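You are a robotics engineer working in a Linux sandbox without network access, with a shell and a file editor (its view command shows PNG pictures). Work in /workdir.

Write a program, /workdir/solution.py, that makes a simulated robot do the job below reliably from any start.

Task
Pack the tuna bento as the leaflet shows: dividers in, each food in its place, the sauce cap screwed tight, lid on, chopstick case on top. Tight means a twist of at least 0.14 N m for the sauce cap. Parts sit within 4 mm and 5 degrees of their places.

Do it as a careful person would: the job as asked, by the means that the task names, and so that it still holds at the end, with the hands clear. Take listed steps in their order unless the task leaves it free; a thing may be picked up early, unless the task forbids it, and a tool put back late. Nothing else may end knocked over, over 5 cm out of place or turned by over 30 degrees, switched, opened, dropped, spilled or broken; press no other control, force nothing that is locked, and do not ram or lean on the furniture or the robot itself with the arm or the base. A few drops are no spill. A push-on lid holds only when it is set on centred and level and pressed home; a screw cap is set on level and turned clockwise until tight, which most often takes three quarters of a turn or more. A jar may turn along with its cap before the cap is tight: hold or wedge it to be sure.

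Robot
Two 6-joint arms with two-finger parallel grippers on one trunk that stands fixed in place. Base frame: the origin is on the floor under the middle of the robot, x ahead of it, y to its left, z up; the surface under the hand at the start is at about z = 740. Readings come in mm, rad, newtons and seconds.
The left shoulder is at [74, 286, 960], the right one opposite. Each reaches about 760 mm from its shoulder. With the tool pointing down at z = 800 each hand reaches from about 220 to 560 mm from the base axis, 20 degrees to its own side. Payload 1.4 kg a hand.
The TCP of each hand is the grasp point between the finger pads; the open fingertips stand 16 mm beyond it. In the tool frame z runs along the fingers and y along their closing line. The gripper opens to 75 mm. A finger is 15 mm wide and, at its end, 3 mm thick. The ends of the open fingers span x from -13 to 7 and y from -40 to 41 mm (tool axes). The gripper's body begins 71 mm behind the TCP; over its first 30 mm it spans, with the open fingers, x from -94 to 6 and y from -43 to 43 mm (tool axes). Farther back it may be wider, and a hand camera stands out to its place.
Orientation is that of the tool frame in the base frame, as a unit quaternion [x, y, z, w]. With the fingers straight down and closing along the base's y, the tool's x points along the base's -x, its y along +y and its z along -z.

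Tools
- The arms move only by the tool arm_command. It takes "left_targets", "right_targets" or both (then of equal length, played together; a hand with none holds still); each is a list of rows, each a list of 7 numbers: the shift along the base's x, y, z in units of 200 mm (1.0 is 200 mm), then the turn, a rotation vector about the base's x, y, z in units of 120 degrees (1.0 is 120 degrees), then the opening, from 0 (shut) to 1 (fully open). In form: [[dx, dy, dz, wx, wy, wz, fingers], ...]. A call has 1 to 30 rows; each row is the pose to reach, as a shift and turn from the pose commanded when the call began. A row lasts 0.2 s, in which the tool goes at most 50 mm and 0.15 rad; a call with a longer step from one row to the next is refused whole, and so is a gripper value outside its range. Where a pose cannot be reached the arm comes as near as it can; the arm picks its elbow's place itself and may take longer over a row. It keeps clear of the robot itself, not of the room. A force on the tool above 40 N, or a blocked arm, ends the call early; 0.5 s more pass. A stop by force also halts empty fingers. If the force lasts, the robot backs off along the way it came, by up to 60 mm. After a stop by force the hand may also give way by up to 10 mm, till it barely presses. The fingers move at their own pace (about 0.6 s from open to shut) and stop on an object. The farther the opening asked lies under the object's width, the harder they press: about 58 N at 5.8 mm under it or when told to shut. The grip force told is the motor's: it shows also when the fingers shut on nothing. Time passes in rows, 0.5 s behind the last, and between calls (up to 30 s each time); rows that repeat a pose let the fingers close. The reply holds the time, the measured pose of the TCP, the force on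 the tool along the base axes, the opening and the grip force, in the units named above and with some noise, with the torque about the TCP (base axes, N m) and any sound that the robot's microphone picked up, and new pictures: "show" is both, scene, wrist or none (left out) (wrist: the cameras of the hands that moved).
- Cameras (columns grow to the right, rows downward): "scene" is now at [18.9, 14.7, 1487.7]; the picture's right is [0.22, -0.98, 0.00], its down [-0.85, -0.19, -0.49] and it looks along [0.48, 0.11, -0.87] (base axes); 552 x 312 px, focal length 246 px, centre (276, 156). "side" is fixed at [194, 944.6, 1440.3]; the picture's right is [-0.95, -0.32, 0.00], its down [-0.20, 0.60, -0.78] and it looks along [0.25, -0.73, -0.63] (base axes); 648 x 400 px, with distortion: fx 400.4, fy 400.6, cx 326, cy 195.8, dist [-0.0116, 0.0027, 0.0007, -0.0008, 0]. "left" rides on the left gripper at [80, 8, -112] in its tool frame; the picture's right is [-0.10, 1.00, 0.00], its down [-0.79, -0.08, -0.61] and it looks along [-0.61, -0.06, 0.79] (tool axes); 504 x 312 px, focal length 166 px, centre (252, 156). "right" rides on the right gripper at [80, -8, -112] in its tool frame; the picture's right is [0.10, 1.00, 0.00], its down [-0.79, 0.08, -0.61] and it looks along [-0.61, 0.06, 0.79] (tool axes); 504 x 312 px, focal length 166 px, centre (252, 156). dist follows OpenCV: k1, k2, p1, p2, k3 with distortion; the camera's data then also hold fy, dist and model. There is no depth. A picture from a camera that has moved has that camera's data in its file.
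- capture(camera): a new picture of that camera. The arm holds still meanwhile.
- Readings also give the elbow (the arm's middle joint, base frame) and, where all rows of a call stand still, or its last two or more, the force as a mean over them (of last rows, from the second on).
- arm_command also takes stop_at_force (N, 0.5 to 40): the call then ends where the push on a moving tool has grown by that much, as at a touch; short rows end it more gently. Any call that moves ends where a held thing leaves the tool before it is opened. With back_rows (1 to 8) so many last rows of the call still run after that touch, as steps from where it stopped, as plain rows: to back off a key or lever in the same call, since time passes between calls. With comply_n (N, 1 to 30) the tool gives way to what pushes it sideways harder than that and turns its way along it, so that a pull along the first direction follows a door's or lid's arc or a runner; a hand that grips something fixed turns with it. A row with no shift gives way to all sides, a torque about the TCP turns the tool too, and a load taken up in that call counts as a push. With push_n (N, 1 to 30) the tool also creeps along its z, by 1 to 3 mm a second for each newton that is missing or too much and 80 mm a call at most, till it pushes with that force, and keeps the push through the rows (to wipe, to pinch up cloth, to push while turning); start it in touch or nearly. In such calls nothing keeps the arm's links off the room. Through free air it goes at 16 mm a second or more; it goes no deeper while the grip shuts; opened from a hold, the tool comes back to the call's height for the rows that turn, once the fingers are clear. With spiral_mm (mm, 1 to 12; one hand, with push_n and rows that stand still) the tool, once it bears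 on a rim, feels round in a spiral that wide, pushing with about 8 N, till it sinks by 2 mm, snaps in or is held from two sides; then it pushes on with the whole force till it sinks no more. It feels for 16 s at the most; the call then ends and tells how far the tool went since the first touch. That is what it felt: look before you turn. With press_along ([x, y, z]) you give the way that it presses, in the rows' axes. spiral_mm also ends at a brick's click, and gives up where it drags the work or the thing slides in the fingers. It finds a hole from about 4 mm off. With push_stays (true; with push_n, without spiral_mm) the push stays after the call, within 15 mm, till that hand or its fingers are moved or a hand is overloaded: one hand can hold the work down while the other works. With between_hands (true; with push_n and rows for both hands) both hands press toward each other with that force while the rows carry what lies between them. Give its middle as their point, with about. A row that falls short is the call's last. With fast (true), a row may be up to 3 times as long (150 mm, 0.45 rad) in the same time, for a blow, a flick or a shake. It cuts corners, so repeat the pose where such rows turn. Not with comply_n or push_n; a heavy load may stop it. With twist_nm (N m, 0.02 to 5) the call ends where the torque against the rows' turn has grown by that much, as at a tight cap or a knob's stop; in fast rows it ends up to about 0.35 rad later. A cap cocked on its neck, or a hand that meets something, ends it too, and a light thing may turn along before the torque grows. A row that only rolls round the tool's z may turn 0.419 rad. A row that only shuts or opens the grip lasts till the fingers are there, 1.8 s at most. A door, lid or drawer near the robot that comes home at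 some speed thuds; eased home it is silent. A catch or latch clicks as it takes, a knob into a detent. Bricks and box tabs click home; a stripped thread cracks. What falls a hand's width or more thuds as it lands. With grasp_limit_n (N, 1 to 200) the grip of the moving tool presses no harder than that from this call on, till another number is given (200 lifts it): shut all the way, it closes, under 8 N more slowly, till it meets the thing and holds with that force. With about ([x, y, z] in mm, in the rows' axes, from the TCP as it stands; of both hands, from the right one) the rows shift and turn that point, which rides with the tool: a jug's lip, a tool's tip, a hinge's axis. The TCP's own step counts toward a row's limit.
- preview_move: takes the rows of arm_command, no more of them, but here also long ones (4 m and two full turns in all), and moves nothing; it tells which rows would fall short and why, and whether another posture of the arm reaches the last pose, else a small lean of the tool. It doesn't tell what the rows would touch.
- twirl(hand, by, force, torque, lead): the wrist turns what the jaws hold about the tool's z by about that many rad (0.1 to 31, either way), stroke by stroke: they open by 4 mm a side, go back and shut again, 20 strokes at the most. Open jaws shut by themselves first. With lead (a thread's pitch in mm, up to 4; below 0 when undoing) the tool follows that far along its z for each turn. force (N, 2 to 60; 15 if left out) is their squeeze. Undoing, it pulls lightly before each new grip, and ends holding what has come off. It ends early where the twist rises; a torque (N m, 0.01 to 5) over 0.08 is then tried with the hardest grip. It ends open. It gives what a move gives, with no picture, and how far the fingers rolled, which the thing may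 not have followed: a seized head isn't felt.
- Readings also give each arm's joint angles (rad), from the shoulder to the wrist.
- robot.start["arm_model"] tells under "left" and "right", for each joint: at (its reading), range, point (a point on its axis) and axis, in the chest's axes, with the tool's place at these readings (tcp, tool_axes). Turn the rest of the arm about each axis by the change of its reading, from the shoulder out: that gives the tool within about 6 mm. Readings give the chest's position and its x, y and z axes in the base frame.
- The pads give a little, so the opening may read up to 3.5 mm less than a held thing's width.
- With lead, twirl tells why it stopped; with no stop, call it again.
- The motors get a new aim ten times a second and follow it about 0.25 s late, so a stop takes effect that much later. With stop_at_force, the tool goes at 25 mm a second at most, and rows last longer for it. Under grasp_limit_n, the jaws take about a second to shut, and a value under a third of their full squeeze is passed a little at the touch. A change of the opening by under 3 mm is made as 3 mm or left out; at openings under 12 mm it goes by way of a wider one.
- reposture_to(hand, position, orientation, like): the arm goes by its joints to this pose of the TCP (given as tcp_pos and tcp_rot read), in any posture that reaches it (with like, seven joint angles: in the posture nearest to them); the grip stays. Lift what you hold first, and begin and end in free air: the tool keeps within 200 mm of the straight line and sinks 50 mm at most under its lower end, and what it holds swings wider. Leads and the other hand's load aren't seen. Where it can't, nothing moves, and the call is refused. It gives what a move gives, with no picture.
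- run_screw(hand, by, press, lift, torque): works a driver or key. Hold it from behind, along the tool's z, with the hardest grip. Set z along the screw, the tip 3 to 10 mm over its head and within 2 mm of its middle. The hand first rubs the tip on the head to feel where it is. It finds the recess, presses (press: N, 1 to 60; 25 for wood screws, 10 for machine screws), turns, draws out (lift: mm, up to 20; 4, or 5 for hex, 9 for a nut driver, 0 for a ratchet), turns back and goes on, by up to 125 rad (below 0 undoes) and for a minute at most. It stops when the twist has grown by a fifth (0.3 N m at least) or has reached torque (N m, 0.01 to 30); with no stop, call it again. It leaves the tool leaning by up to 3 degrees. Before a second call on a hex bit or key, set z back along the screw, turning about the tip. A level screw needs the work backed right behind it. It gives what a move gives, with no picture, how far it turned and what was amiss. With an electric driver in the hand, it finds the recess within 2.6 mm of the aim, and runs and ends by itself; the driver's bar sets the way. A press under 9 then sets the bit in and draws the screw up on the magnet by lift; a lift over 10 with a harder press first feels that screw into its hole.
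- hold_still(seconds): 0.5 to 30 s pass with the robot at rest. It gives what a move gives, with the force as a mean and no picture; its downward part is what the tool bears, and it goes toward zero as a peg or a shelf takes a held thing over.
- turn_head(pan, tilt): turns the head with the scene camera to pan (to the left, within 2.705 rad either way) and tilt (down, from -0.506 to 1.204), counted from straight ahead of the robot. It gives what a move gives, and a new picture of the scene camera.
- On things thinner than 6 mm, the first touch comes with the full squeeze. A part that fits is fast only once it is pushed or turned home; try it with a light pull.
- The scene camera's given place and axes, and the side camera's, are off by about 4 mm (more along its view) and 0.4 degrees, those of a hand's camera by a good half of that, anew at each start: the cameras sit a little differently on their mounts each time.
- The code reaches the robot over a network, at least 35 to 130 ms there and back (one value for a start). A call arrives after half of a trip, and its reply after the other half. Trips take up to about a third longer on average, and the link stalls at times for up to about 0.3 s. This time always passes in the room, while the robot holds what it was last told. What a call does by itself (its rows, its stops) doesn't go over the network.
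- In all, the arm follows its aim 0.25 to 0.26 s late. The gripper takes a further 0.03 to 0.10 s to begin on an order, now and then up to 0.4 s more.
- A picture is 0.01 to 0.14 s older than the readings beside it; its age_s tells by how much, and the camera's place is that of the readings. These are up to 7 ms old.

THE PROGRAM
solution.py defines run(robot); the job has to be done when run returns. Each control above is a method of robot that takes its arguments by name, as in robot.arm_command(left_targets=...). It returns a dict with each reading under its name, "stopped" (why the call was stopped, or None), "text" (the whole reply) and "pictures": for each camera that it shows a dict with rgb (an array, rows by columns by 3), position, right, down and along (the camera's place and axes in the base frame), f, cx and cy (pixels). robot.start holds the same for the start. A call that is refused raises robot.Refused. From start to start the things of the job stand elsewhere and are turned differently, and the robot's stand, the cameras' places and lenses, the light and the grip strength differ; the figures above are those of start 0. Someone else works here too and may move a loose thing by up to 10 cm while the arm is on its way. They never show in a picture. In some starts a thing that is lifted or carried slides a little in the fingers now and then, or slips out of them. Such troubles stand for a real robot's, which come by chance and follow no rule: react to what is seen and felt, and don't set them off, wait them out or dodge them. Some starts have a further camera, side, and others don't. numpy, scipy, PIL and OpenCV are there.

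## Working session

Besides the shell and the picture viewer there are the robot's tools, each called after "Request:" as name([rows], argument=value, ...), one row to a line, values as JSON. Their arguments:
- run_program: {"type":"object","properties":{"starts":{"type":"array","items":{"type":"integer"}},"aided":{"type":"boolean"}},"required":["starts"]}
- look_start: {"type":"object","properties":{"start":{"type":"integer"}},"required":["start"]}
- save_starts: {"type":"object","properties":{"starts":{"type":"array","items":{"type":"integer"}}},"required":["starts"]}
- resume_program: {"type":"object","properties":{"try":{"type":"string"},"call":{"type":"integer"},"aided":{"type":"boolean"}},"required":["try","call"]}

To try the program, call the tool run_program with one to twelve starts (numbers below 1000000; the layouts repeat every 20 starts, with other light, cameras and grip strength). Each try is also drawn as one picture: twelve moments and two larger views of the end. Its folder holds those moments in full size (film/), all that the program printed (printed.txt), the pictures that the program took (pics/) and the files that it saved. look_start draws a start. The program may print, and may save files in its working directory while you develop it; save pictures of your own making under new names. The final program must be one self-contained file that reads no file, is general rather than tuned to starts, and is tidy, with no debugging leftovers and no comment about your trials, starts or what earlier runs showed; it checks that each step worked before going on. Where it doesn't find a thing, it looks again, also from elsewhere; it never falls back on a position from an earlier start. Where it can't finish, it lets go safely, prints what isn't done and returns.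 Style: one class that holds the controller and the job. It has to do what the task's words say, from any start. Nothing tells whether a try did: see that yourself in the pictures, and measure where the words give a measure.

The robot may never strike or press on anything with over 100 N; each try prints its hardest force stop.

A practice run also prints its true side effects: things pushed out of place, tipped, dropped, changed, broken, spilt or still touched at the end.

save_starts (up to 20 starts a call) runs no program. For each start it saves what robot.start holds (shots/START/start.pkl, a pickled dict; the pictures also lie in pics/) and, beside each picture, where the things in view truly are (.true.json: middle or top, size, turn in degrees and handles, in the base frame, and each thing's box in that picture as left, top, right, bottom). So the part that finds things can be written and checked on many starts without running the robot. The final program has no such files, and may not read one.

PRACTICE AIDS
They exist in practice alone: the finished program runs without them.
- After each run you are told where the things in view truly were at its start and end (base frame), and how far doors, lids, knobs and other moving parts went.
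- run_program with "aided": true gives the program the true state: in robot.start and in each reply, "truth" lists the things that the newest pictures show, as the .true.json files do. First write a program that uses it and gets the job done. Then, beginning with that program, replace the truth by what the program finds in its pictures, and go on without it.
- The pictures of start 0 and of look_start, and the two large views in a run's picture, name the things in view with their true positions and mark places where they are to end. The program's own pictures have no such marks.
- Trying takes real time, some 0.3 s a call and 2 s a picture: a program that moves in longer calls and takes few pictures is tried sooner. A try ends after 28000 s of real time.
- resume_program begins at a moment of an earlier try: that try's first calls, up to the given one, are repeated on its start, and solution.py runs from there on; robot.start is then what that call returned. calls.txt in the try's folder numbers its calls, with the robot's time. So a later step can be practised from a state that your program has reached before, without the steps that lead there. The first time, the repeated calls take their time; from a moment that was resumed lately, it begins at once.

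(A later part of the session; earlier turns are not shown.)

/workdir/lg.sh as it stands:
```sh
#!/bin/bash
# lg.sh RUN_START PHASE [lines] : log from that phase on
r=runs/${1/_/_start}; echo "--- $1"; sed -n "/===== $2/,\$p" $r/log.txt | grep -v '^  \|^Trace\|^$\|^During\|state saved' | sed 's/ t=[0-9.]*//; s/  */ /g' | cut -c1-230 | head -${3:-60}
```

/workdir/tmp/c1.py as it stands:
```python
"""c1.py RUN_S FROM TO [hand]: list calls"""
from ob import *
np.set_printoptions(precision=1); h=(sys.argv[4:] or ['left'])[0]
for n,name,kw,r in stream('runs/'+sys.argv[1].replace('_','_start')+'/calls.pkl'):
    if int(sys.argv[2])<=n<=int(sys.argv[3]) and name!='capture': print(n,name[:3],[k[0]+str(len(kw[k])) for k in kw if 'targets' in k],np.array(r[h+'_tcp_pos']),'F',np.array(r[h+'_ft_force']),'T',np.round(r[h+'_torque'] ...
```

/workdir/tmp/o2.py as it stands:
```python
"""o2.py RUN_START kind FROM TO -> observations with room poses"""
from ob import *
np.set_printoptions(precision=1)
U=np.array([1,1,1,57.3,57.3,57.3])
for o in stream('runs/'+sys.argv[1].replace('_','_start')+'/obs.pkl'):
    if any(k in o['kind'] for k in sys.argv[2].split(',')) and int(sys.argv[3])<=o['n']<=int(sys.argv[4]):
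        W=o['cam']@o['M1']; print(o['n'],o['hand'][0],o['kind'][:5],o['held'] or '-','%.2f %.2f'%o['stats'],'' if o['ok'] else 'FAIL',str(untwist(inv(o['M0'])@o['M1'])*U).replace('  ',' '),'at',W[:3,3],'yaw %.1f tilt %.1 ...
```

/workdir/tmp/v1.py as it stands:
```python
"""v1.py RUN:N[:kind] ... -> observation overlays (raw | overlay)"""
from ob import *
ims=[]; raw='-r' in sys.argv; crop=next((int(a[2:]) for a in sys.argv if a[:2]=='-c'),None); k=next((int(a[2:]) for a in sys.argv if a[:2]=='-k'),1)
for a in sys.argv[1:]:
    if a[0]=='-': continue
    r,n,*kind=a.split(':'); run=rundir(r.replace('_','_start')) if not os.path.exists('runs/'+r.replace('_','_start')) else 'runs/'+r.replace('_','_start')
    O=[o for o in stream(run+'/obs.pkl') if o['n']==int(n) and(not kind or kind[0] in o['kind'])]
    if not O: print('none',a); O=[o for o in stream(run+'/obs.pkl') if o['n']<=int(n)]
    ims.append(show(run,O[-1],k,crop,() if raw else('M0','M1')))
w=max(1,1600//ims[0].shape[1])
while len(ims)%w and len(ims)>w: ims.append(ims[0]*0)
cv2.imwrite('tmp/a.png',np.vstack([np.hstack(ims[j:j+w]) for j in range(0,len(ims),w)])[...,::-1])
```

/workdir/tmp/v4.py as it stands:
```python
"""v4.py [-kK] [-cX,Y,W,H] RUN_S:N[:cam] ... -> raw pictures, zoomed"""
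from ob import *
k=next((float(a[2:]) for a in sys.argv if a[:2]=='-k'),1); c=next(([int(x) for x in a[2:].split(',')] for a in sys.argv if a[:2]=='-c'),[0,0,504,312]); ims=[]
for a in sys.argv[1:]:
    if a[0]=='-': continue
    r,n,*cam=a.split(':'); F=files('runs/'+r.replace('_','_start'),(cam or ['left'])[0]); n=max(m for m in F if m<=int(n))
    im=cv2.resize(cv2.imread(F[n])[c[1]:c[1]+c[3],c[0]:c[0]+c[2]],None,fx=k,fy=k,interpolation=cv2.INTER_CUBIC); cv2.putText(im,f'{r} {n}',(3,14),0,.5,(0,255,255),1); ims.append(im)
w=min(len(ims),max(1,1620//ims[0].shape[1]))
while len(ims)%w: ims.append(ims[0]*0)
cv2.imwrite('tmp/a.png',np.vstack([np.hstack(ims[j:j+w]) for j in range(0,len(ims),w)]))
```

```bash
cd /workdir && python tmp/v1.py 032_2:29:long 032_2:151:long 032_2:158:long 032_2:306:short 032_2:316:box 032_2:330:box; python tmp/c1.py 032_2 304 330; python tmp/o2.py 032_2 box 304 330 | cut -c1-130
```

```text
304 arm ['l3'] [266.9  48.1 781.7] F [-2.5  0.9  2.4] T [-0.07, -0.12, 0.0] w 4.2 q6 -0.61
305 arm ['l7'] [267.7  51.  837. ] F [-1.   0.4 -3.5] T [-0.06, 0.0, 0.1] w 4.2 q6 -0.62
307 arm ['l30'] [403.2 471.3 849. ] F [-7.8 -4.2 -0.6] T [0.11, -0.03, -0.06] w 4.2 q6 -0.23
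308 arm ['l6'] [403.5 474.7 850.3] F [-3.4 -1.9 -1. ] T [0.05, 0.02, -0.1] w 4.2 q6 -0.22
310 arm ['l4'] [403.9 474.3 842.3] F [-7.1 -3.1 -0.9] T [0.0, 0.04, -0.06] w 4.2 q6 -0.22
312 arm ['l3'] [406.7 473.6 841.7] F [-7.3 -2.3  0.2] T [0.06, 0.11, -0.04] w 4.2 q6 -0.21
313 arm ['l1'] [406.7 473.9 841.8] F [-2.5 -1.   0.2] T [0.01, 0.07, -0.03] w 4.2 q6 -0.21
315 arm ['l5'] [406.6 472.8 827.6] F [-0.1  0.1  1.2] T [0.05, 0.1, -0.02] w 4.2 q6 -0.22
317 arm ['l5'] [407.5 473.  824.8] F [3.1 1.6 9.2] T [-0.06, 0.26, 0.0] w 4.2 q6 -0.22
319 arm ['l30'] [407.6 473.5 825.5] F [7.8 1.9 4.6] T [-0.01, 0.33, 0.26] w 4.2 q6 -0.23
320 arm ['l9'] [408.1 472.1 825.4] F [5.6 3.2 3.7] T [-0.08, 0.15, -0.04] w 4.2 q6 -0.22
321 arm ['l4'] [407.8 472.3 825.1] F [4.3 2.9 4.8] T [-0.06, 0.21, -0.07] w 4.2 q6 -0.22
323 arm ['l30'] [407.3 473.  825.2] F [9.3 0.9 3.6] T [-0.04, 0.34, 0.38] w 4.2 q6 -0.23
324 arm ['l9'] [408.3 471.4 825.2] F [7.1 4.1 3.2] T [-0.14, 0.3, -0.08] w 4.2 q6 -0.22
325 arm ['l4'] [408.2 471.4 824.9] F [4.8 3.3 4.7] T [-0.09, 0.16, -0.08] w 4.2 q6 -0.22
327 arm ['l30'] [407.6 473.5 825.2] F [8.7 1.6 3.8] T [-0.03, 0.35, 0.39] w 4.2 q6 -0.24
328 arm ['l9'] [408.4 471.9 824.8] F [6.  3.9 3.5] T [-0.11, 0.08, -0.13] w 4.2 q6 -0.23
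329 arm ['l4'] [408.3 471.8 824.6] F [3.7 3.6 5. ] T [-0.08, 0.16, -0.12] w 4.2 q6 -0.23
309 l box - 0.70 0.91  [-0.3 -0.7 0.5 -0.9 -0.  0.1] at [447.  432.3 776.6] yaw -78.6 tilt 0.7
311 l box - 0.65 0.93  [ 0.1 -0. -0.3 -0.1 -0. -0.1] at [447.1 432.3 776.5] yaw -78.6 tilt 0.7
314 l box - 0.65 0.91  [-0.1 -0.1 -0. -0.1 0.  0. ] at [447.1 432.4 776.5] yaw -78.6 tilt 0.7
316 l box - 0.67 0.92  [ 0.5 -0.6 -0.3 -0.1 -0.1 -0.1] at [447.1 432.3 776.5] yaw -78.6 tilt 0.7
318 l box - 0.63 0.93  [ 0.2 -0.3 -0.3 -0.1 -0. -0. ] at [447.1 432.2 776.5] yaw -78.6 tilt 0.7
322 l box - 0.66 0.95  [ 1.1 -0.6 -0.8 -0.1 -0. -0.1] at [447.2 431.3 776.4] yaw -78.7 tilt 0.7
326 l box - 0.67 0.93  [-0.6 0.4 -0.1 0.  0.1 -0.1] at [447.4 431.7 776.3] yaw -78.8 tilt 0.7
330 l box - 0.67 0.93  [ 0.2 -0.5 -0.3 -0.1 -0. -0.1] at [447.3 431.6 776.3] yaw -78.9 tilt 0.7
```

View /workdir/tmp/a.png

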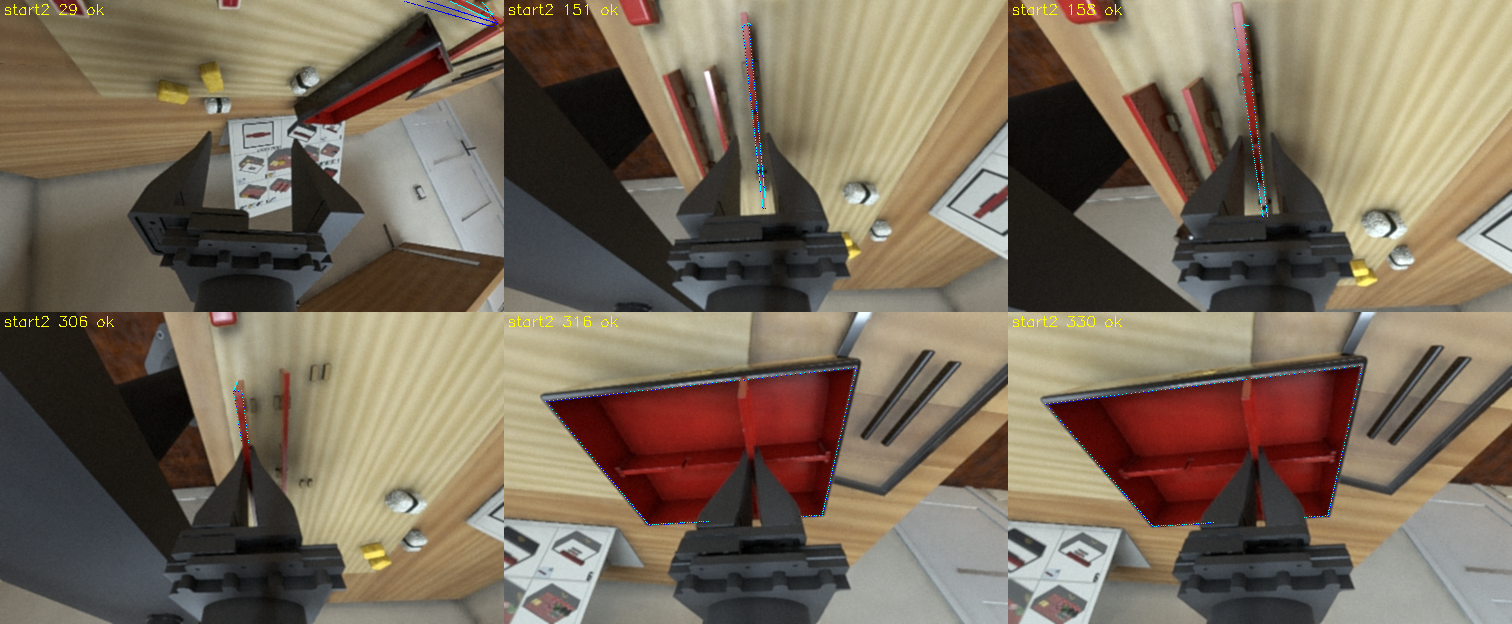

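```bash
cd /workdir && for d in runs/03[12]_start*; do echo "$d: $(grep ' height \|release.*width [45]\.' $d/log.txt | awk '/height/{printf "%s ",$4} /release/{printf "| "}')"; done
```

```text
runs/031_start0: 23.1 9.1 0.3 1.1 | 24.8 8.0 -0.4 0.2 | 24.8 9.5 -0.3 0.4 | 9.8 10.5 11.0 
runs/031_start1: 23.5 9.2 -0.8 -0.1 | 25.8 9.0 0.1 1.5 | 25.7 8.8 -1.4 -0.7 | 
runs/031_start2: 29.2 -0.9 -0.5 | 24.6 9.1 -1.1 0.0 | 24.9 9.2 -1.0 -0.5 | 
runs/031_start3: 25.1 8.5 -1.5 -0.8 | 24.7 9.7 -3.2 -2.4 | 25.2 10.0 -2.0 -1.0 | 
runs/031_start4: 32.8 28.9 32.3 33.0 35.3 34.8 
runs/031_start5: 25.6 9.7 -0.3 0.1 | 25.5 8.0 0.1 1.8 | 23.5 9.9 1.2 1.7 | 
runs/031_start6: 
runs/031_start7: 24.7 9.8 -1.3 -0.2 | 22.8 10.2 -3.1 -1.1 | 26.1 8.6 -1.8 -0.2 | 
runs/032_start0: 24.4 9.5 1.5 1.9 24.4 9.4 0.8 1.6 | 20.3 9.5 0.6 1.1 | 
runs/032_start1: 25.3 9.0 0.1 0.8 | 24.4 8.8 -0.6 0.0 | 26.2 11.2 1.6 1.5 | 
runs/032_start2: 34.9 33.8 31.0 27.5 26.0 26.2 26.2 25.8 25.9 8.2 -0.5 -0.3 | 36.3 37.0 36.7 35.9 
runs/032_start3: 
runs/032_start4: 25.4 9.3 1.8 2.3 | 25.6 9.4 0.7 1.3 | 25.0 8.8 0.1 0.6 | 
runs/032_start5: 25.6 9.6 -0.3 0.3 | 24.1 8.9 2.1 2.7 | 24.1 8.9 0.2 0.8 | 
runs/032_start6: 24.3 8.9 -0.5 -0.2 | 37.8 37.1 36.9 37.6 36.2 37.6 37.6 37.6 
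runs/032_start7: 28.3 24.7 10.4 3.9 4.8 | 23.7 10.6 -0.5 2.1 | 24.4 9.3 -1.4 -0.6 | 
```

```bash
cd /workdir && ./lg.sh 032_7 dividers 42
```

```text
--- 032_7
[109] ===== dividers
[109] PICK long divider left [377.7 219.1 767. ] tilt 0 tool tilt 0 askew 0 open 25/5 cost 0.0/0.0 -> [492.9 264.4 776.8] yaw 91 tilt 0
[116] grasp miss [-1. 1.1 1.2 -0.2 -0. 0.3] width 4.4 force 56.0
[126] height 28.3 [-0.4 -0.2 28.2 -0. 0. -0. ] [ 0.8 -0.2 4.5]
[128] height 24.7 [-0.3 -0.5 24.5 -0.3 0.1 0. ] [-0.5 0. 9.5]
[132] height 10.4 [ 0. 0.1 10.4 -0.2 0. 0. ] [0.6 0.9 3.5]
[134] height 3.9 [ 0. -0.1 3.8 -0.5 0. -0. ] [-0.5 0.6 5.5]
[136] height 4.8 [ 0.3 -0.1 4.7 -0.5 0.1 -0. ] [-0.1 -0. -2.2]
[136] release [ 0.3 -0.1 4.7 -0.5 0.1 -0. ] width 4.4 true [0. 0. 4.] yaw 0 tilt 1
[138] PICK short divider left [304.4 217.1 766.8] tilt 0 tool tilt 0 askew 0 open 25/5 cost 0.0/0.0 -> [492.3 224.7 776.8] yaw -179 tilt 0
[149] grasp miss [-0.5 1. 0.4 -0.4 -0.2 0. ] width 4.3 force 55.6
[154] see box FAILED -0.46 0.00
[154] see box FAILED -0.39 0.01
placing the short divider: the box is not where it was
[154] setback 1
[165] arm_command {'stopped': 'stopped in row 7 (left hand): the force on the tool passed its limit at 58 N (the readings are from after the stop); the commanded pose is now the measured one'}
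placing the short divider: the left hand was stopped on its way
[165] setback 2
[187] look for box [492.2 265.1 777.3] 140 from 181 ok 2.11 0.00 tilt 0
[187] PICK short divider left [303.8 217.2 767.1] tilt 0 tool tilt 25 askew 0 open 25/5 cost 0.5/1.6 -> [607.1 258.1 776.4] yaw -141 tilt 0
[198] grasp miss [ 0.2 1.3 1.2 -0.2 -0.1 0.1] width 4.1 force 56.1
[223] height 23.7 [-0. -0.1 23.6 -0.3 -0.1 0.2] [11.5 -2.5 -0.9]
[225] height 10.6 [-0.6 0.3 10.2 -0.1 0.3 -0.1] [ 0.1 -0.2 2.4]
[227] height -0.5 [-0.6 0.3 -1.1 -0.1 0.4 -0.2] [-0.8 0.1 4.6]
[229] height 2.1 [-0.4 0.6 1.8 -0.2 0.2 -0.2] [ 0.5 -0.1 -2.5]
[229] release [-0.4 0.6 1.8 -0.2 0.2 -0.2] width 4.1 true [0. 0. 4.] yaw -1 tilt 0
[231] PICK short divider left [341.6 217.8 766.8] tilt 0 tool tilt 8 askew 0 open 25/5 cost 0.2/0.2 -> [555.8 320.4 777. ] yaw -141 tilt 0
[242] grasp miss [-0.7 0.7 0. -0.2 -0.2 0.1] width 4.2 force 55.9
[259] height 24.4 [-0.8 0.1 24.1 -0.1 0.2 -0. ] [ 0.2 -0.5 2.1]
[261] height 9.3 [-0.2 1.1 9.2 0.2 0. -0.1] [ 0.3 -0.6 2. ]
[263] height -1.4 [-0.5 1.3 -1.6 0.3 0.1 -0.2] [ 2.5 -0.6 5.2]
[265] height -0.6 [ 0.3 0.6 -0.6 0.1 -0. -0.2] [ 4.3 -0.6 -2.5]
[265] release [ 0.3 0.6 -0.6 0.1 -0. -0.2] width 4.2 true [-0. 1. 0.] yaw -1 tilt 0
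[267] ===== fan
[269] ===== tuna
[269] PICK tuna left [390.9 -66. 757.8] tilt 0 tool tilt 16 askew 0 open 64/44 cost 0.6/1.3 -> [564.1 243.7 767.7] yaw 129 tilt 0
[279] grasp miss [ 1.3 -1.1 1.1 0.2 -0.1 0. ] width 39.6 force 0.2
[291] release [ 0.4 0.7 2.3 -0. 0.1 0.1] width 39.0 true [1. 1. 4.] yaw -1 tilt 0
[295] SITS tuna [1.3 2.2 0. ] yaw 0.0 tilt 0.0 true [1. 1. 0.] yaw -1 tilt 0
[295] PICK tuna right [460.7 -63. 758.1] tilt 0 tool tilt 0 askew 0 open 64/44 cost 0.1/0.5 -> [361.5 -0.2 758. ] yaw -180 tilt 0
[307] grasp miss [-0.2 0.5 -1.7 0.1 0.1 -0. ] width 42.6 force 3.0
[316] PICK tuna left [361.9 -0.1 758. ] tilt 0 tool tilt 0 askew 0 open 64/44 cost 0.1/1.1 -> [532.5 282.2 767.7] yaw 129 tilt 0
```

```bash
cd /workdir && python tmp/c1.py 032_7 149 181;  python tmp/v4.py 032_7:151 032_7:154 032_7:158 032_7:164 032_7:167 032_7:175
```

```text
149 arm ['l3'] [312.1 245.6 779.5] F [-1.2 -1.7  0.9] T [0.0, 0.02, 0.05] w 4.3 q6 -1.24
150 arm ['l7'] [311.6 246.7 835.6] F [-0.1 -0.1 -3.2] T [-0.09, -0.04, 0.04] w 3.7 q6 -1.24
152 arm ['l30'] [450.9 211.2 857. ] F [-9.  -1.7 -0.2] T [-0.08, -0.01, -0.46] w 3.9 q6 0.11
153 arm ['l3'] [450.9 211.1 857. ] F [-8.8 -2.5 -0.6] T [-0.15, 0.0, -0.49] w 3.9 q6 0.11
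155 arm ['l29'] [313.5 242.9 837.3] F [ 5.1 -0.8 -1.6] T [0.07, 0.01, 0.04] w 3.7 q6 -1.24
157 arm ['l7'] [309.8 244.4 805.4] F [-3.3 -0.5 21.2] T [-0.14, 0.25, 0.05] w 3.9 q6 -1.24
158 arm ['l3'] [310.1 245.6 804.1] F [-4.  -3.2 27.2] T [-0.17, 0.22, 0.03] w 3.7 q6 -1.24
159 arm ['l3'] [309.6 245.9 802.5] F [-5.  -1.8 26.3] T [-0.19, 0.17, 0.02] w 3.7 q6 -1.24
160 arm ['l3'] [309.8 245.8 802.9] F [-3.4 -4.1 26.5] T [-0.19, 0.21, 0.04] w 3.7 q6 -1.24
161 arm ['l3'] [309.5 246.  802.4] F [-4.2 -3.7 26.7] T [-0.21, 0.18, 0.03] w 3.7 q6 -1.24
162 arm ['l3'] [309.8 246.1 802.6] F [-2.5 -2.5 26.8] T [-0.19, 0.25, 0.02] w 3.7 q6 -1.24
163 arm ['l3'] [309.9 246.1 802.6] F [-3.  -1.9 26.9] T [-0.24, 0.25, -0.04] w 3.7 q6 -1.24
164 arm ['l1'] [312.  245.5 806. ] F [-0.6 -2.3  7.7] T [0.06, 0.0, -0.01] w 3.9 q6 -1.24
165 arm ['l7'] [312.5 245.4 796.1] F [ 0.5 -0.6  4.2] T [0.01, -0.03, 0.01] w 3.9 q6 -1.24
166 rep [] [312.5 245.4 796.4] F [-0.9 -0.7  0.7] T [0.03, -0.01, 0.03] w 3.9 q6 -1.24
167 arm ['l7'] [311.  245.8 851.5] F [-0.1  1.7 -2.7] T [-0.01, -0.04, 0.0] w 3.9 q6 -1.24
168 arm ['l5'] [311.3 245.1 836.4] F [-0.6 -1.2  2.5] T [0.09, 0.05, 0.08] w 3.9 q6 -1.25
170 arm ['l7'] [307.6 246.6 804.8] F [-1.7 -1.4 17.5] T [-0.39, 0.2, -0.11] w 3.7 q6 -1.23
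171 arm ['l3'] [306.8 247.9 803.5] F [-4.3  0.  26.2] T [-0.39, 0.12, -0.15] w 3.7 q6 -1.23
172 arm ['l3'] [306.9 247.9 803.5] F [-4.1 -1.6 25.9] T [-0.37, 0.09, -0.18] w 3.7 q6 -1.23
173 arm ['l3'] [307.1 247.9 803.3] F [-5.1 -1.9 25.3] T [-0.44, 0.04, -0.19] w 3.7 q6 -1.23
174 arm ['l3'] [307.2 247.7 803.6] F [-4.2 -0.8 25.5] T [-0.33, 0.11, -0.19] w 3.7 q6 -1.23
175 arm ['l3'] [307.3 247.8 803.6] F [-4.6 -1.3 26.2] T [-0.4, 0.11, -0.18] w 3.7 q6 -1.23
176 arm ['l3'] [307.6 247.7 803.4] F [-4.6 -0.8 26.5] T [-0.34, 0.1, -0.19] w 3.7 q6 -1.23
177 arm ['l1'] [308.3 247.9 805. ] F [-1.3 -1.1  7.1] T [-0.06, -0.01, -0.13] w 3.7 q6 -1.23
178 arm ['l7'] [308.5 246.3 804.3] F [-0.3 -0.2 26. ] T [-0.44, 0.29, -0.05] w 3.7 q6 -1.23
179 arm ['l3'] [308.4 243.8 781.3] F [1.2 0.6 0.4] T [0.07, 0.04, 0.03] w 23.6 q6 -1.23
180 arm ['l7'] [307.  243.8 837.3] F [-0.8  0.  -3.1] T [0.07, -0.08, -0.04] w 23.6 q6 -1.23
```

View /workdir/tmp/a.png

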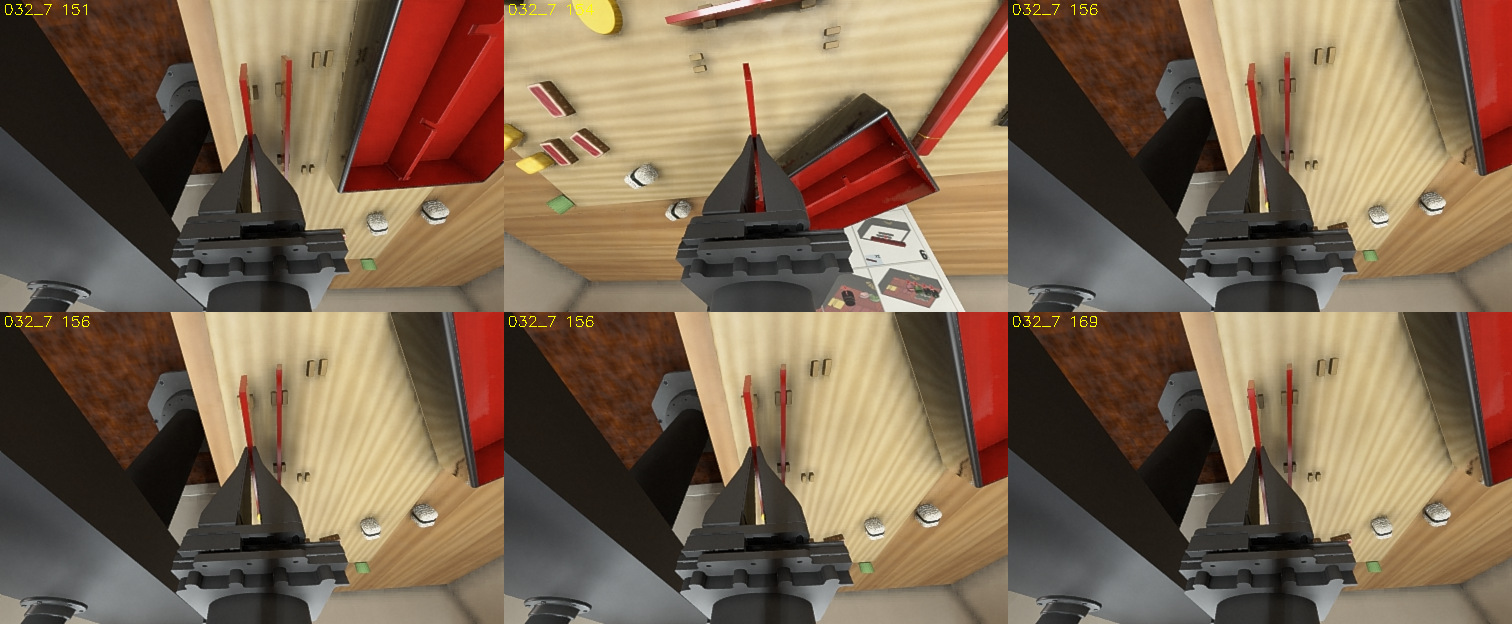

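```bash
cd /workdir && ./lg.sh 032_1 pot 40 | grep -v "see .* FAILED"; python tmp/o2.py 032_1 pot,cap 700 841 | cut -c1-140
```

```text
--- 032_1
[659] ===== pot
[659] PICK pot right [ 380.4 -279. 760.8] tilt 24 tool tilt 24 askew 0 open 56/36 cost 0.0/0.1 -> [260.9 -44.8 764.5] yaw -155 tilt 0
[671] grasp miss [ 1.5 1.5 -1.8 -0.7 0.3 -0.2] width 35.5 force 9.7
[681] PICK pot left [261.8 -43.7 764.5] tilt 0 tool tilt 0 askew 0 open 56/36 cost 0.1/0.5 -> [495.2 393.3 774. ] yaw -149 tilt 0
[694] grasp miss [-0.7 -0.3 -0.9 0.3 -0.2 -0.2] width 35.5 force 10.1
[712] release [ 0.7 -0.9 3. 0.3 0.1 0.2] width 35.5 
[716] SITS pot [0.6 0.8 0. ] yaw -0.0 tilt 0.6 
[716] ===== cap
[716] PICK cap left [443.9 -39.3 754.9] tilt 0 tool tilt 0 askew 0 open 59/39 cost 0.4/0.4 -> [494.3 394. 793.3] yaw -149 tilt 1
[728] grasp miss [ 0.3 1.7 3.5 -0.1 -0.3 0.1] width 37.7 force 43.7
cap: the cap does not sit down on the neck
[747] setback 1
[793] release [-2.2 -1.2 3.3 -0.2 0.6 0.1] width 37.7 
[796] PICK closed pot left [494.6 401.2 776.2] tilt 0 tool tilt 0 askew 0 open 59/39 cost 0.0/0.0 -> [495.3 393.7 776.2] yaw -164 tilt 0
[804] grasp miss [ 0.1 -0.1 0.4 -0.1 0. 0.3] width 38.1 force 26.0
cap: the right hand does not find the pot under the cap
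[827] setback 2
cap: the right hand does not find the pot under the cap
[841] setback 3
RuntimeError: the right hand does not find the pot under the cap
KeyError: 'too many setbacks'
716 l pot box 0.91 0.84  [-0.1 0.1 0.1 0.5 0.4 0. ] at [494.3 394.  774. ] yaw -163.8 tilt 0.6
719 l cap - 1.00 1.00  [ 0.3 0.2 0.1 0.1 -0.1 0. ] at [444.1 -39.1 754.9] yaw -0.0 tilt 0.1
721 l cap - 1.00 1.00  [-0.7 0. -0.1 0.1 -0.1 -0. ] at [443.5 -39.2 754.9] yaw -0.0 tilt 0.3
723 l cap - 0.97 0.91  [ 0.2 -0.1 0.2 0.1 -0.2 0. ] at [443.5 -39.3 754.9] yaw -0.0 tilt 0.4
727 l cap - 0.99 0.96  [-0.5 0.3 -0.1 0.2 -0.1 0. ] at [443.3 -39.2 755. ] yaw -0.0 tilt 0.6
730 l cap left 0.95 0.99  [ 0.1 0.2 0.1 0.5 -0.3 0. ] at [445.4 -39.3 808.4] yaw 0.1 tilt 1.2
732 l cap left 0.75 0.97  [-0.1 -0.1 -0.2 -0.  0. -0. ] at [494.6 396.7 856.3] yaw 63.4 tilt 0.7
734 l cap left 0.74 0.97  [-0.  0.1 -0.  0.3 -0.1 -0. ] at [494.4 396.3 815.5] yaw 63.6 tilt 0.5
737 l cap left 0.77 0.96  [-0.  0. -0.  0.2 -0.1 -0. ] at [494.5 394.2 813.5] yaw 63.6 tilt 0.1
738 l cap left 0.77 0.97  [ 0.  0. -0.  0.1 -0.1 -0. ] at [494.5 394.2 813.5] yaw 63.6 tilt 0.1
742 l cap left 0.72 0.91  [-0.1 -0.1 0.1 0.2 -0.1 -0. ] at [494.5 394.  797.6] yaw 63.3 tilt 0.7
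747 l cap left 0.91 0.85  [ 0.4 0.5 0.3 1.5 -0.9 -0. ] at [495.9 397.3 793.2] yaw -160.0 tilt 0.6
751 l cap left 0.74 0.97  [-0.3 -0.3 -0.4 -0.6 0.4 -0. ] at [495.4 396.3 855.9] yaw 63.5 tilt 0.6
753 l cap left 0.73 0.97  [-0.  0.1 0.1 0.3 -0.2 -0. ] at [493.2 396.3 814.1] yaw 63.7 tilt 0.5
757 l cap left 0.73 0.97  [ 0.  0.1 -0.  0.3 -0.2 -0. ] at [494.3 394.9 812.1] yaw 63.6 tilt 0.6
758 l cap left 0.72 0.96  [-0.  0.  0.  0.2 -0.1 -0. ] at [494.3 395.  812. ] yaw 63.6 tilt 0.8
763 l cap left 0.74 0.86  [ 0.1 0.1 -0.2 0.4 -0.3 0. ] at [494.6 394.6 796.9] yaw 63.0 tilt 0.9
768 l cap left 0.89 0.83  [ 0.1 0.  0.1 0.7 -0.4 -0. ] at [495.2 397.3 792.6] yaw -160.0 tilt 0.2
781 l cap left 0.95 0.84  [ 0.3 0.2 4.3 0.4 -0.3 -0. ] at [493.2 398.9 795.7] yaw -159.6 tilt 0.5
796 l cap box 0.98 0.96  [ 0.3 0.6 0.1 -0.3 0.1 -0. ] at [494.6 401.2 789.2] yaw -160.0 tilt 0.3
799 l close box 0.84 0.70  [ 0.9 2.5 0.8 2.1 -0.6 0. ] at [495.4 403.5 776.9] yaw 0.0 tilt 2.2
801 l close box 0.82 0.62  [ 0. -0.6 -0.8 0.5 -0. -0. ] at [495.7 403.2 776.2] yaw -0.0 tilt 2.7
803 l close box 0.79 0.64  [-0.4 -0.4 -0.3 -0.  0.2 -0. ] at [495.6 403.2 776.1] yaw -0.0 tilt 2.7
806 l close left 0.81 0.76  [-0.3 -0.7 -0.4 -1.2 0.5 -0. ] at [492.4 402.1 827.3] yaw 0.2 tilt 1.4
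809 l close left 0.16 0.85  [ 0.1 -0.1 -0. -0.2 -0.  0. ] at [511.   31.8 888.5] yaw -107.9 tilt 49.8
813 r close left 0.29 0.72  [-1.5 -2.4 1.7 -2.2 0.4 0.2] at [509.2  35.8 886.1] yaw -63.3 tilt 49.9
816 r close left 0.31 0.72  [ 0.1 -0.1 -0.8 -0.1 -0.3 -0. ] at [508.7  36.  885.9] yaw -63.2 tilt 50.0
818 r close left 0.27 0.73  [ 0.2 0.1 -0.1 0.1 -0.1 -0. ] at [508.7  36.  885.8] yaw -63.2 tilt 50.2
820 r close left 0.27 0.76  [ 0.2 0. -0.1 -0.2 -0.1 -0. ] at [508.8  36.  885.5] yaw -63.3 tilt 50.3
824 r close left 0.23 0.74  [-0. -0.1 -0. -0.1 -0.1 0. ] at [508.6  36.1 885.1] yaw -63.2 tilt 50.4
830 l close left 0.09 0.85  [ 0.2 0.4 0.4 1. -0.3 0. ] at [508.5  34.  887.1] yaw -108.3 tilt 49.6
834 r close left 0.29 0.69  [-1.3 -0.9 -0.4 0.3 -0.2 0.2] at [507.3  37.4 883. ] yaw -62.6 tilt 51.0
836 r close left 0.25 0.68  [ 0. -0.1 -0.2 0.1 -0.2 0. ] at [507.3  37.1 882.8] yaw -62.4 tilt 51.2
838 r close left 0.19 0.70  [ 0.4 0.3 -0.1 0.3 -0.1 -0. ] at [507.4  37.2 882.5] yaw -62.3 tilt 51.2
```

```bash
cd /workdir && python tmp/c1.py 032_1 740 796; python tmp/v4.py -k2 -c152,40,200,170 032_1:742 032_1:747 032_1:763 032_1:768 032_1:781 032_1:796 032_1:799 032_1:809
```

```text
740 arm ['l3'] [503.4 389.1 817.5] F [-4.  -2.7  1.7] T [0.09, 0.0, -0.03] w 37.7 q6 1.84
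741 arm ['l1'] [503.7 389.1 817.9] F [ 0.9 -0.9  1.7] T [0.03, 0.07, -0.03] w 37.7 q6 1.84
743 arm ['l5'] [503.5 389.2 812.2] F [0.1 0.5 9.4] T [0.15, 0.16, 0.01] w 37.7 q6 1.84
744 arm ['l30'] [496.4 391.7 810. ] F [6.2 1.2 3.4] T [-0.08, 0.02, 0.06] w 37.7 q6 -0.85
745 arm ['l12'] [505.4 391.7 811.4] F [ 5.3 -0.2  3.5] T [-0.07, 0.05, 0.05] w 37.7 q6 -1.85
746 arm ['l4'] [505.7 391.4 812.5] F [ 2.3  0.  -2.4] T [0.07, -0.05, 0.09] w 37.7 q6 -1.86
748 arm ['l7'] [503.  391.5 865.7] F [-0.1  0.6 -3.5] T [-0.04, -0.07, 0.01] w 37.7 q6 -1.86
749 arm ['l30'] [448.5 379.  868.9] F [ 4.2 -0.1 -2.2] T [0.08, -0.01, -0.05] w 37.7 q6 0.08
750 arm ['l30'] [504.6 391.1 877.9] F [ 1.9 -0.5 -2.6] T [0.09, -0.05, -0.07] w 37.7 q6 1.83
752 arm ['l8'] [503.1 389.2 834.3] F [0.  0.5 3. ] T [-0.05, 0.03, -0.06] w 37.7 q6 1.83
754 arm ['l3'] [502.5 388.1 832.2] F [-1.6  0.9  1.7] T [-0.08, 0.05, -0.06] w 37.7 q6 1.83
755 arm ['l3'] [504.  387.3 832.4] F [-2.4  0.5  0.6] T [0.02, 0.08, 0.01] w 37.7 q6 1.83
756 arm ['l1'] [504.4 387.7 832.6] F [-0.3  0.2  0.4] T [0.0, 0.07, -0.04] w 37.7 q6 1.83
759 arm ['l3'] [502.9 386.7 816.8] F [-2.1 -1.   0.7] T [0.05, 0.1, 0.06] w 37.7 q6 1.82
760 arm ['l3'] [503.8 391.4 817.7] F [-0.6 -1.   1.6] T [0.05, 0.08, 0.09] w 37.7 q6 1.82
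761 arm ['l3'] [503.9 389.7 818. ] F [-1.8 -1.4  1.3] T [0.02, 0.09, 0.06] w 37.7 q6 1.81
762 arm ['l1'] [503.9 389.8 817.9] F [-2.6 -1.9  0.7] T [0.04, 0.05, 0.03] w 37.7 q6 1.81
764 arm ['l5'] [504.  389.1 811.6] F [0.8 1.3 9.1] T [0.17, 0.17, 0.01] w 37.7 q6 1.81
765 arm ['l30'] [497.2 390.  809.2] F [7.2 0.8 3. ] T [-0.05, 0.03, 0.09] w 37.7 q6 -0.84
766 arm ['l12'] [505.4 392.4 810.8] F [4.6 0.1 3.8] T [-0.05, 0.1, 0.08] w 37.7 q6 -1.84
767 arm ['l4'] [504.1 390.6 812.2] F [ 0.5 -0.3 -2.9] T [0.11, -0.09, 0.06] w 37.7 q6 -1.85
769 arm ['l3'] [502.8 389.6 812.3] F [-1.2 -0.7 -3. ] T [0.01, -0.05, 0.08] w 48.8 q6 -1.85
770 arm ['l30'] [498.8 394.  825.6] F [8.9 2.6 0.1] T [0.0, 0.05, -0.05] w 48.8 q6 0.81
771 arm ['l13'] [504.2 392.7 829. ] F [ 6.7  3.6 -1.6] T [-0.06, 0.07, -0.06] w 48.8 q6 1.92
772 arm ['l4'] [506.4 390.9 811. ] F [0.7 0.5 2.3] T [0.02, 0.08, -0.04] w 48.8 q6 1.92
773 arm ['l3'] [502.6 390.7 808.3] F [0.7 1.3 1.5] T [-0.1, 0.06, 0.06] w 48.8 q6 1.89
774 arm ['l3'] [505.4 390.9 811.5] F [-5.9 -2.3  0.3] T [0.1, -0.04, 0.04] w 48.8 q6 1.89
775 arm ['l1'] [505.2 391.2 811.5] F [-7.2 -1.8 -0.2] T [0.09, -0.02, 0.09] w 48.8 q6 1.89
776 arm ['l3'] [505.5 390.8 811.6] F [-3.8 -1.1  0.7] T [0.03, -0.01, 0.02] w 37.7 q6 1.89
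777 arm ['l6'] [509.3 390.  809.2] F [ 0.   2.9 15.1] T [0.11, 0.31, -0.1] w 37.7 q6 1.90
778 arm ['l30'] [512.  383.4 807.1] F [ 8.7 -1.1  7.4] T [-0.16, 0.18, 0.08] w 37.7 q6 -0.74
779 arm ['l13'] [513.1 383.3 807.8] F [ 4.  -2.5  7.5] T [-0.12, 0.25, 0.1] w 37.7 q6 -1.83
780 arm ['l5'] [502.2 394.5 811.3] F [-2.1 -0.1 -3.4] T [0.09, -0.07, 0.05] w 37.7 q6 -1.84
782 arm ['l3'] [502.5 394.6 811.6] F [ 0.1 -0.7 -2.2] T [0.06, 0.0, 0.03] w 48.8 q6 -1.84
783 arm ['l30'] [499.8 395.4 821.7] F [10.   3.5 -1.7] T [0.05, 0.08, -0.08] w 48.8 q6 0.82
784 arm ['l13'] [502.3 394.3 825.2] F [ 6.7  3.3 -1.2] T [-0.04, 0.03, -0.1] w 48.8 q6 1.90
785 arm ['l4'] [502.3 395.7 810. ] F [1.8 1.5 5.9] T [0.13, 0.04, 0.0] w 48.8 q6 1.90
786 arm ['l3'] [502.5 395.5 809.9] F [ 0.4 -0.1  6.5] T [0.26, 0.02, -0.04] w 48.8 q6 1.91
787 arm ['l3'] [502.7 395.4 809.8] F [0.5 0.5 6.8] T [0.24, 0.05, -0.04] w 48.8 q6 1.92
788 arm ['l1'] [502.7 395.1 810.3] F [-1.2  0.3  4.1] T [0.26, -0.09, 0.05] w 48.8 q6 1.92
789 arm ['l3'] [503.2 395.2 809.8] F [-0.7  1.7  3.3] T [-0.07, 0.06, -0.05] w 37.7 q6 1.92
790 arm ['l6'] [503.3 395.8 807.2] F [-1.7  2.3 15.2] T [-0.05, 0.46, 0.05] w 37.7 q6 1.90
791 arm ['l30'] [506.1 390.2 804.7] F [ 7.2 -1.4  7.6] T [-0.11, 0.18, 0.08] w 37.7 q6 -0.75
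792 arm ['l13'] [508.8 391.2 805.1] F [ 3.8 -2.3  7.7] T [-0.04, 0.23, 0.11] w 37.7 q6 -1.83
793 arm ['l5'] [503.5 397.3 808.2] F [ 3.  -0.2 -2.6] T [0.05, -0.04, 0.09] w 37.7 q6 -1.85
794 arm ['l3'] [503.4 397.2 808.3] F [ 2.7  0.3 -2.3] T [0.08, -0.08, 0.04] w 57.7 q6 -1.85
795 arm ['l7'] [503.8 399.  866. ] F [-1.  -0.9 -3.1] T [-0.03, -0.04, 0.04] w 57.7 q6 -1.85
```

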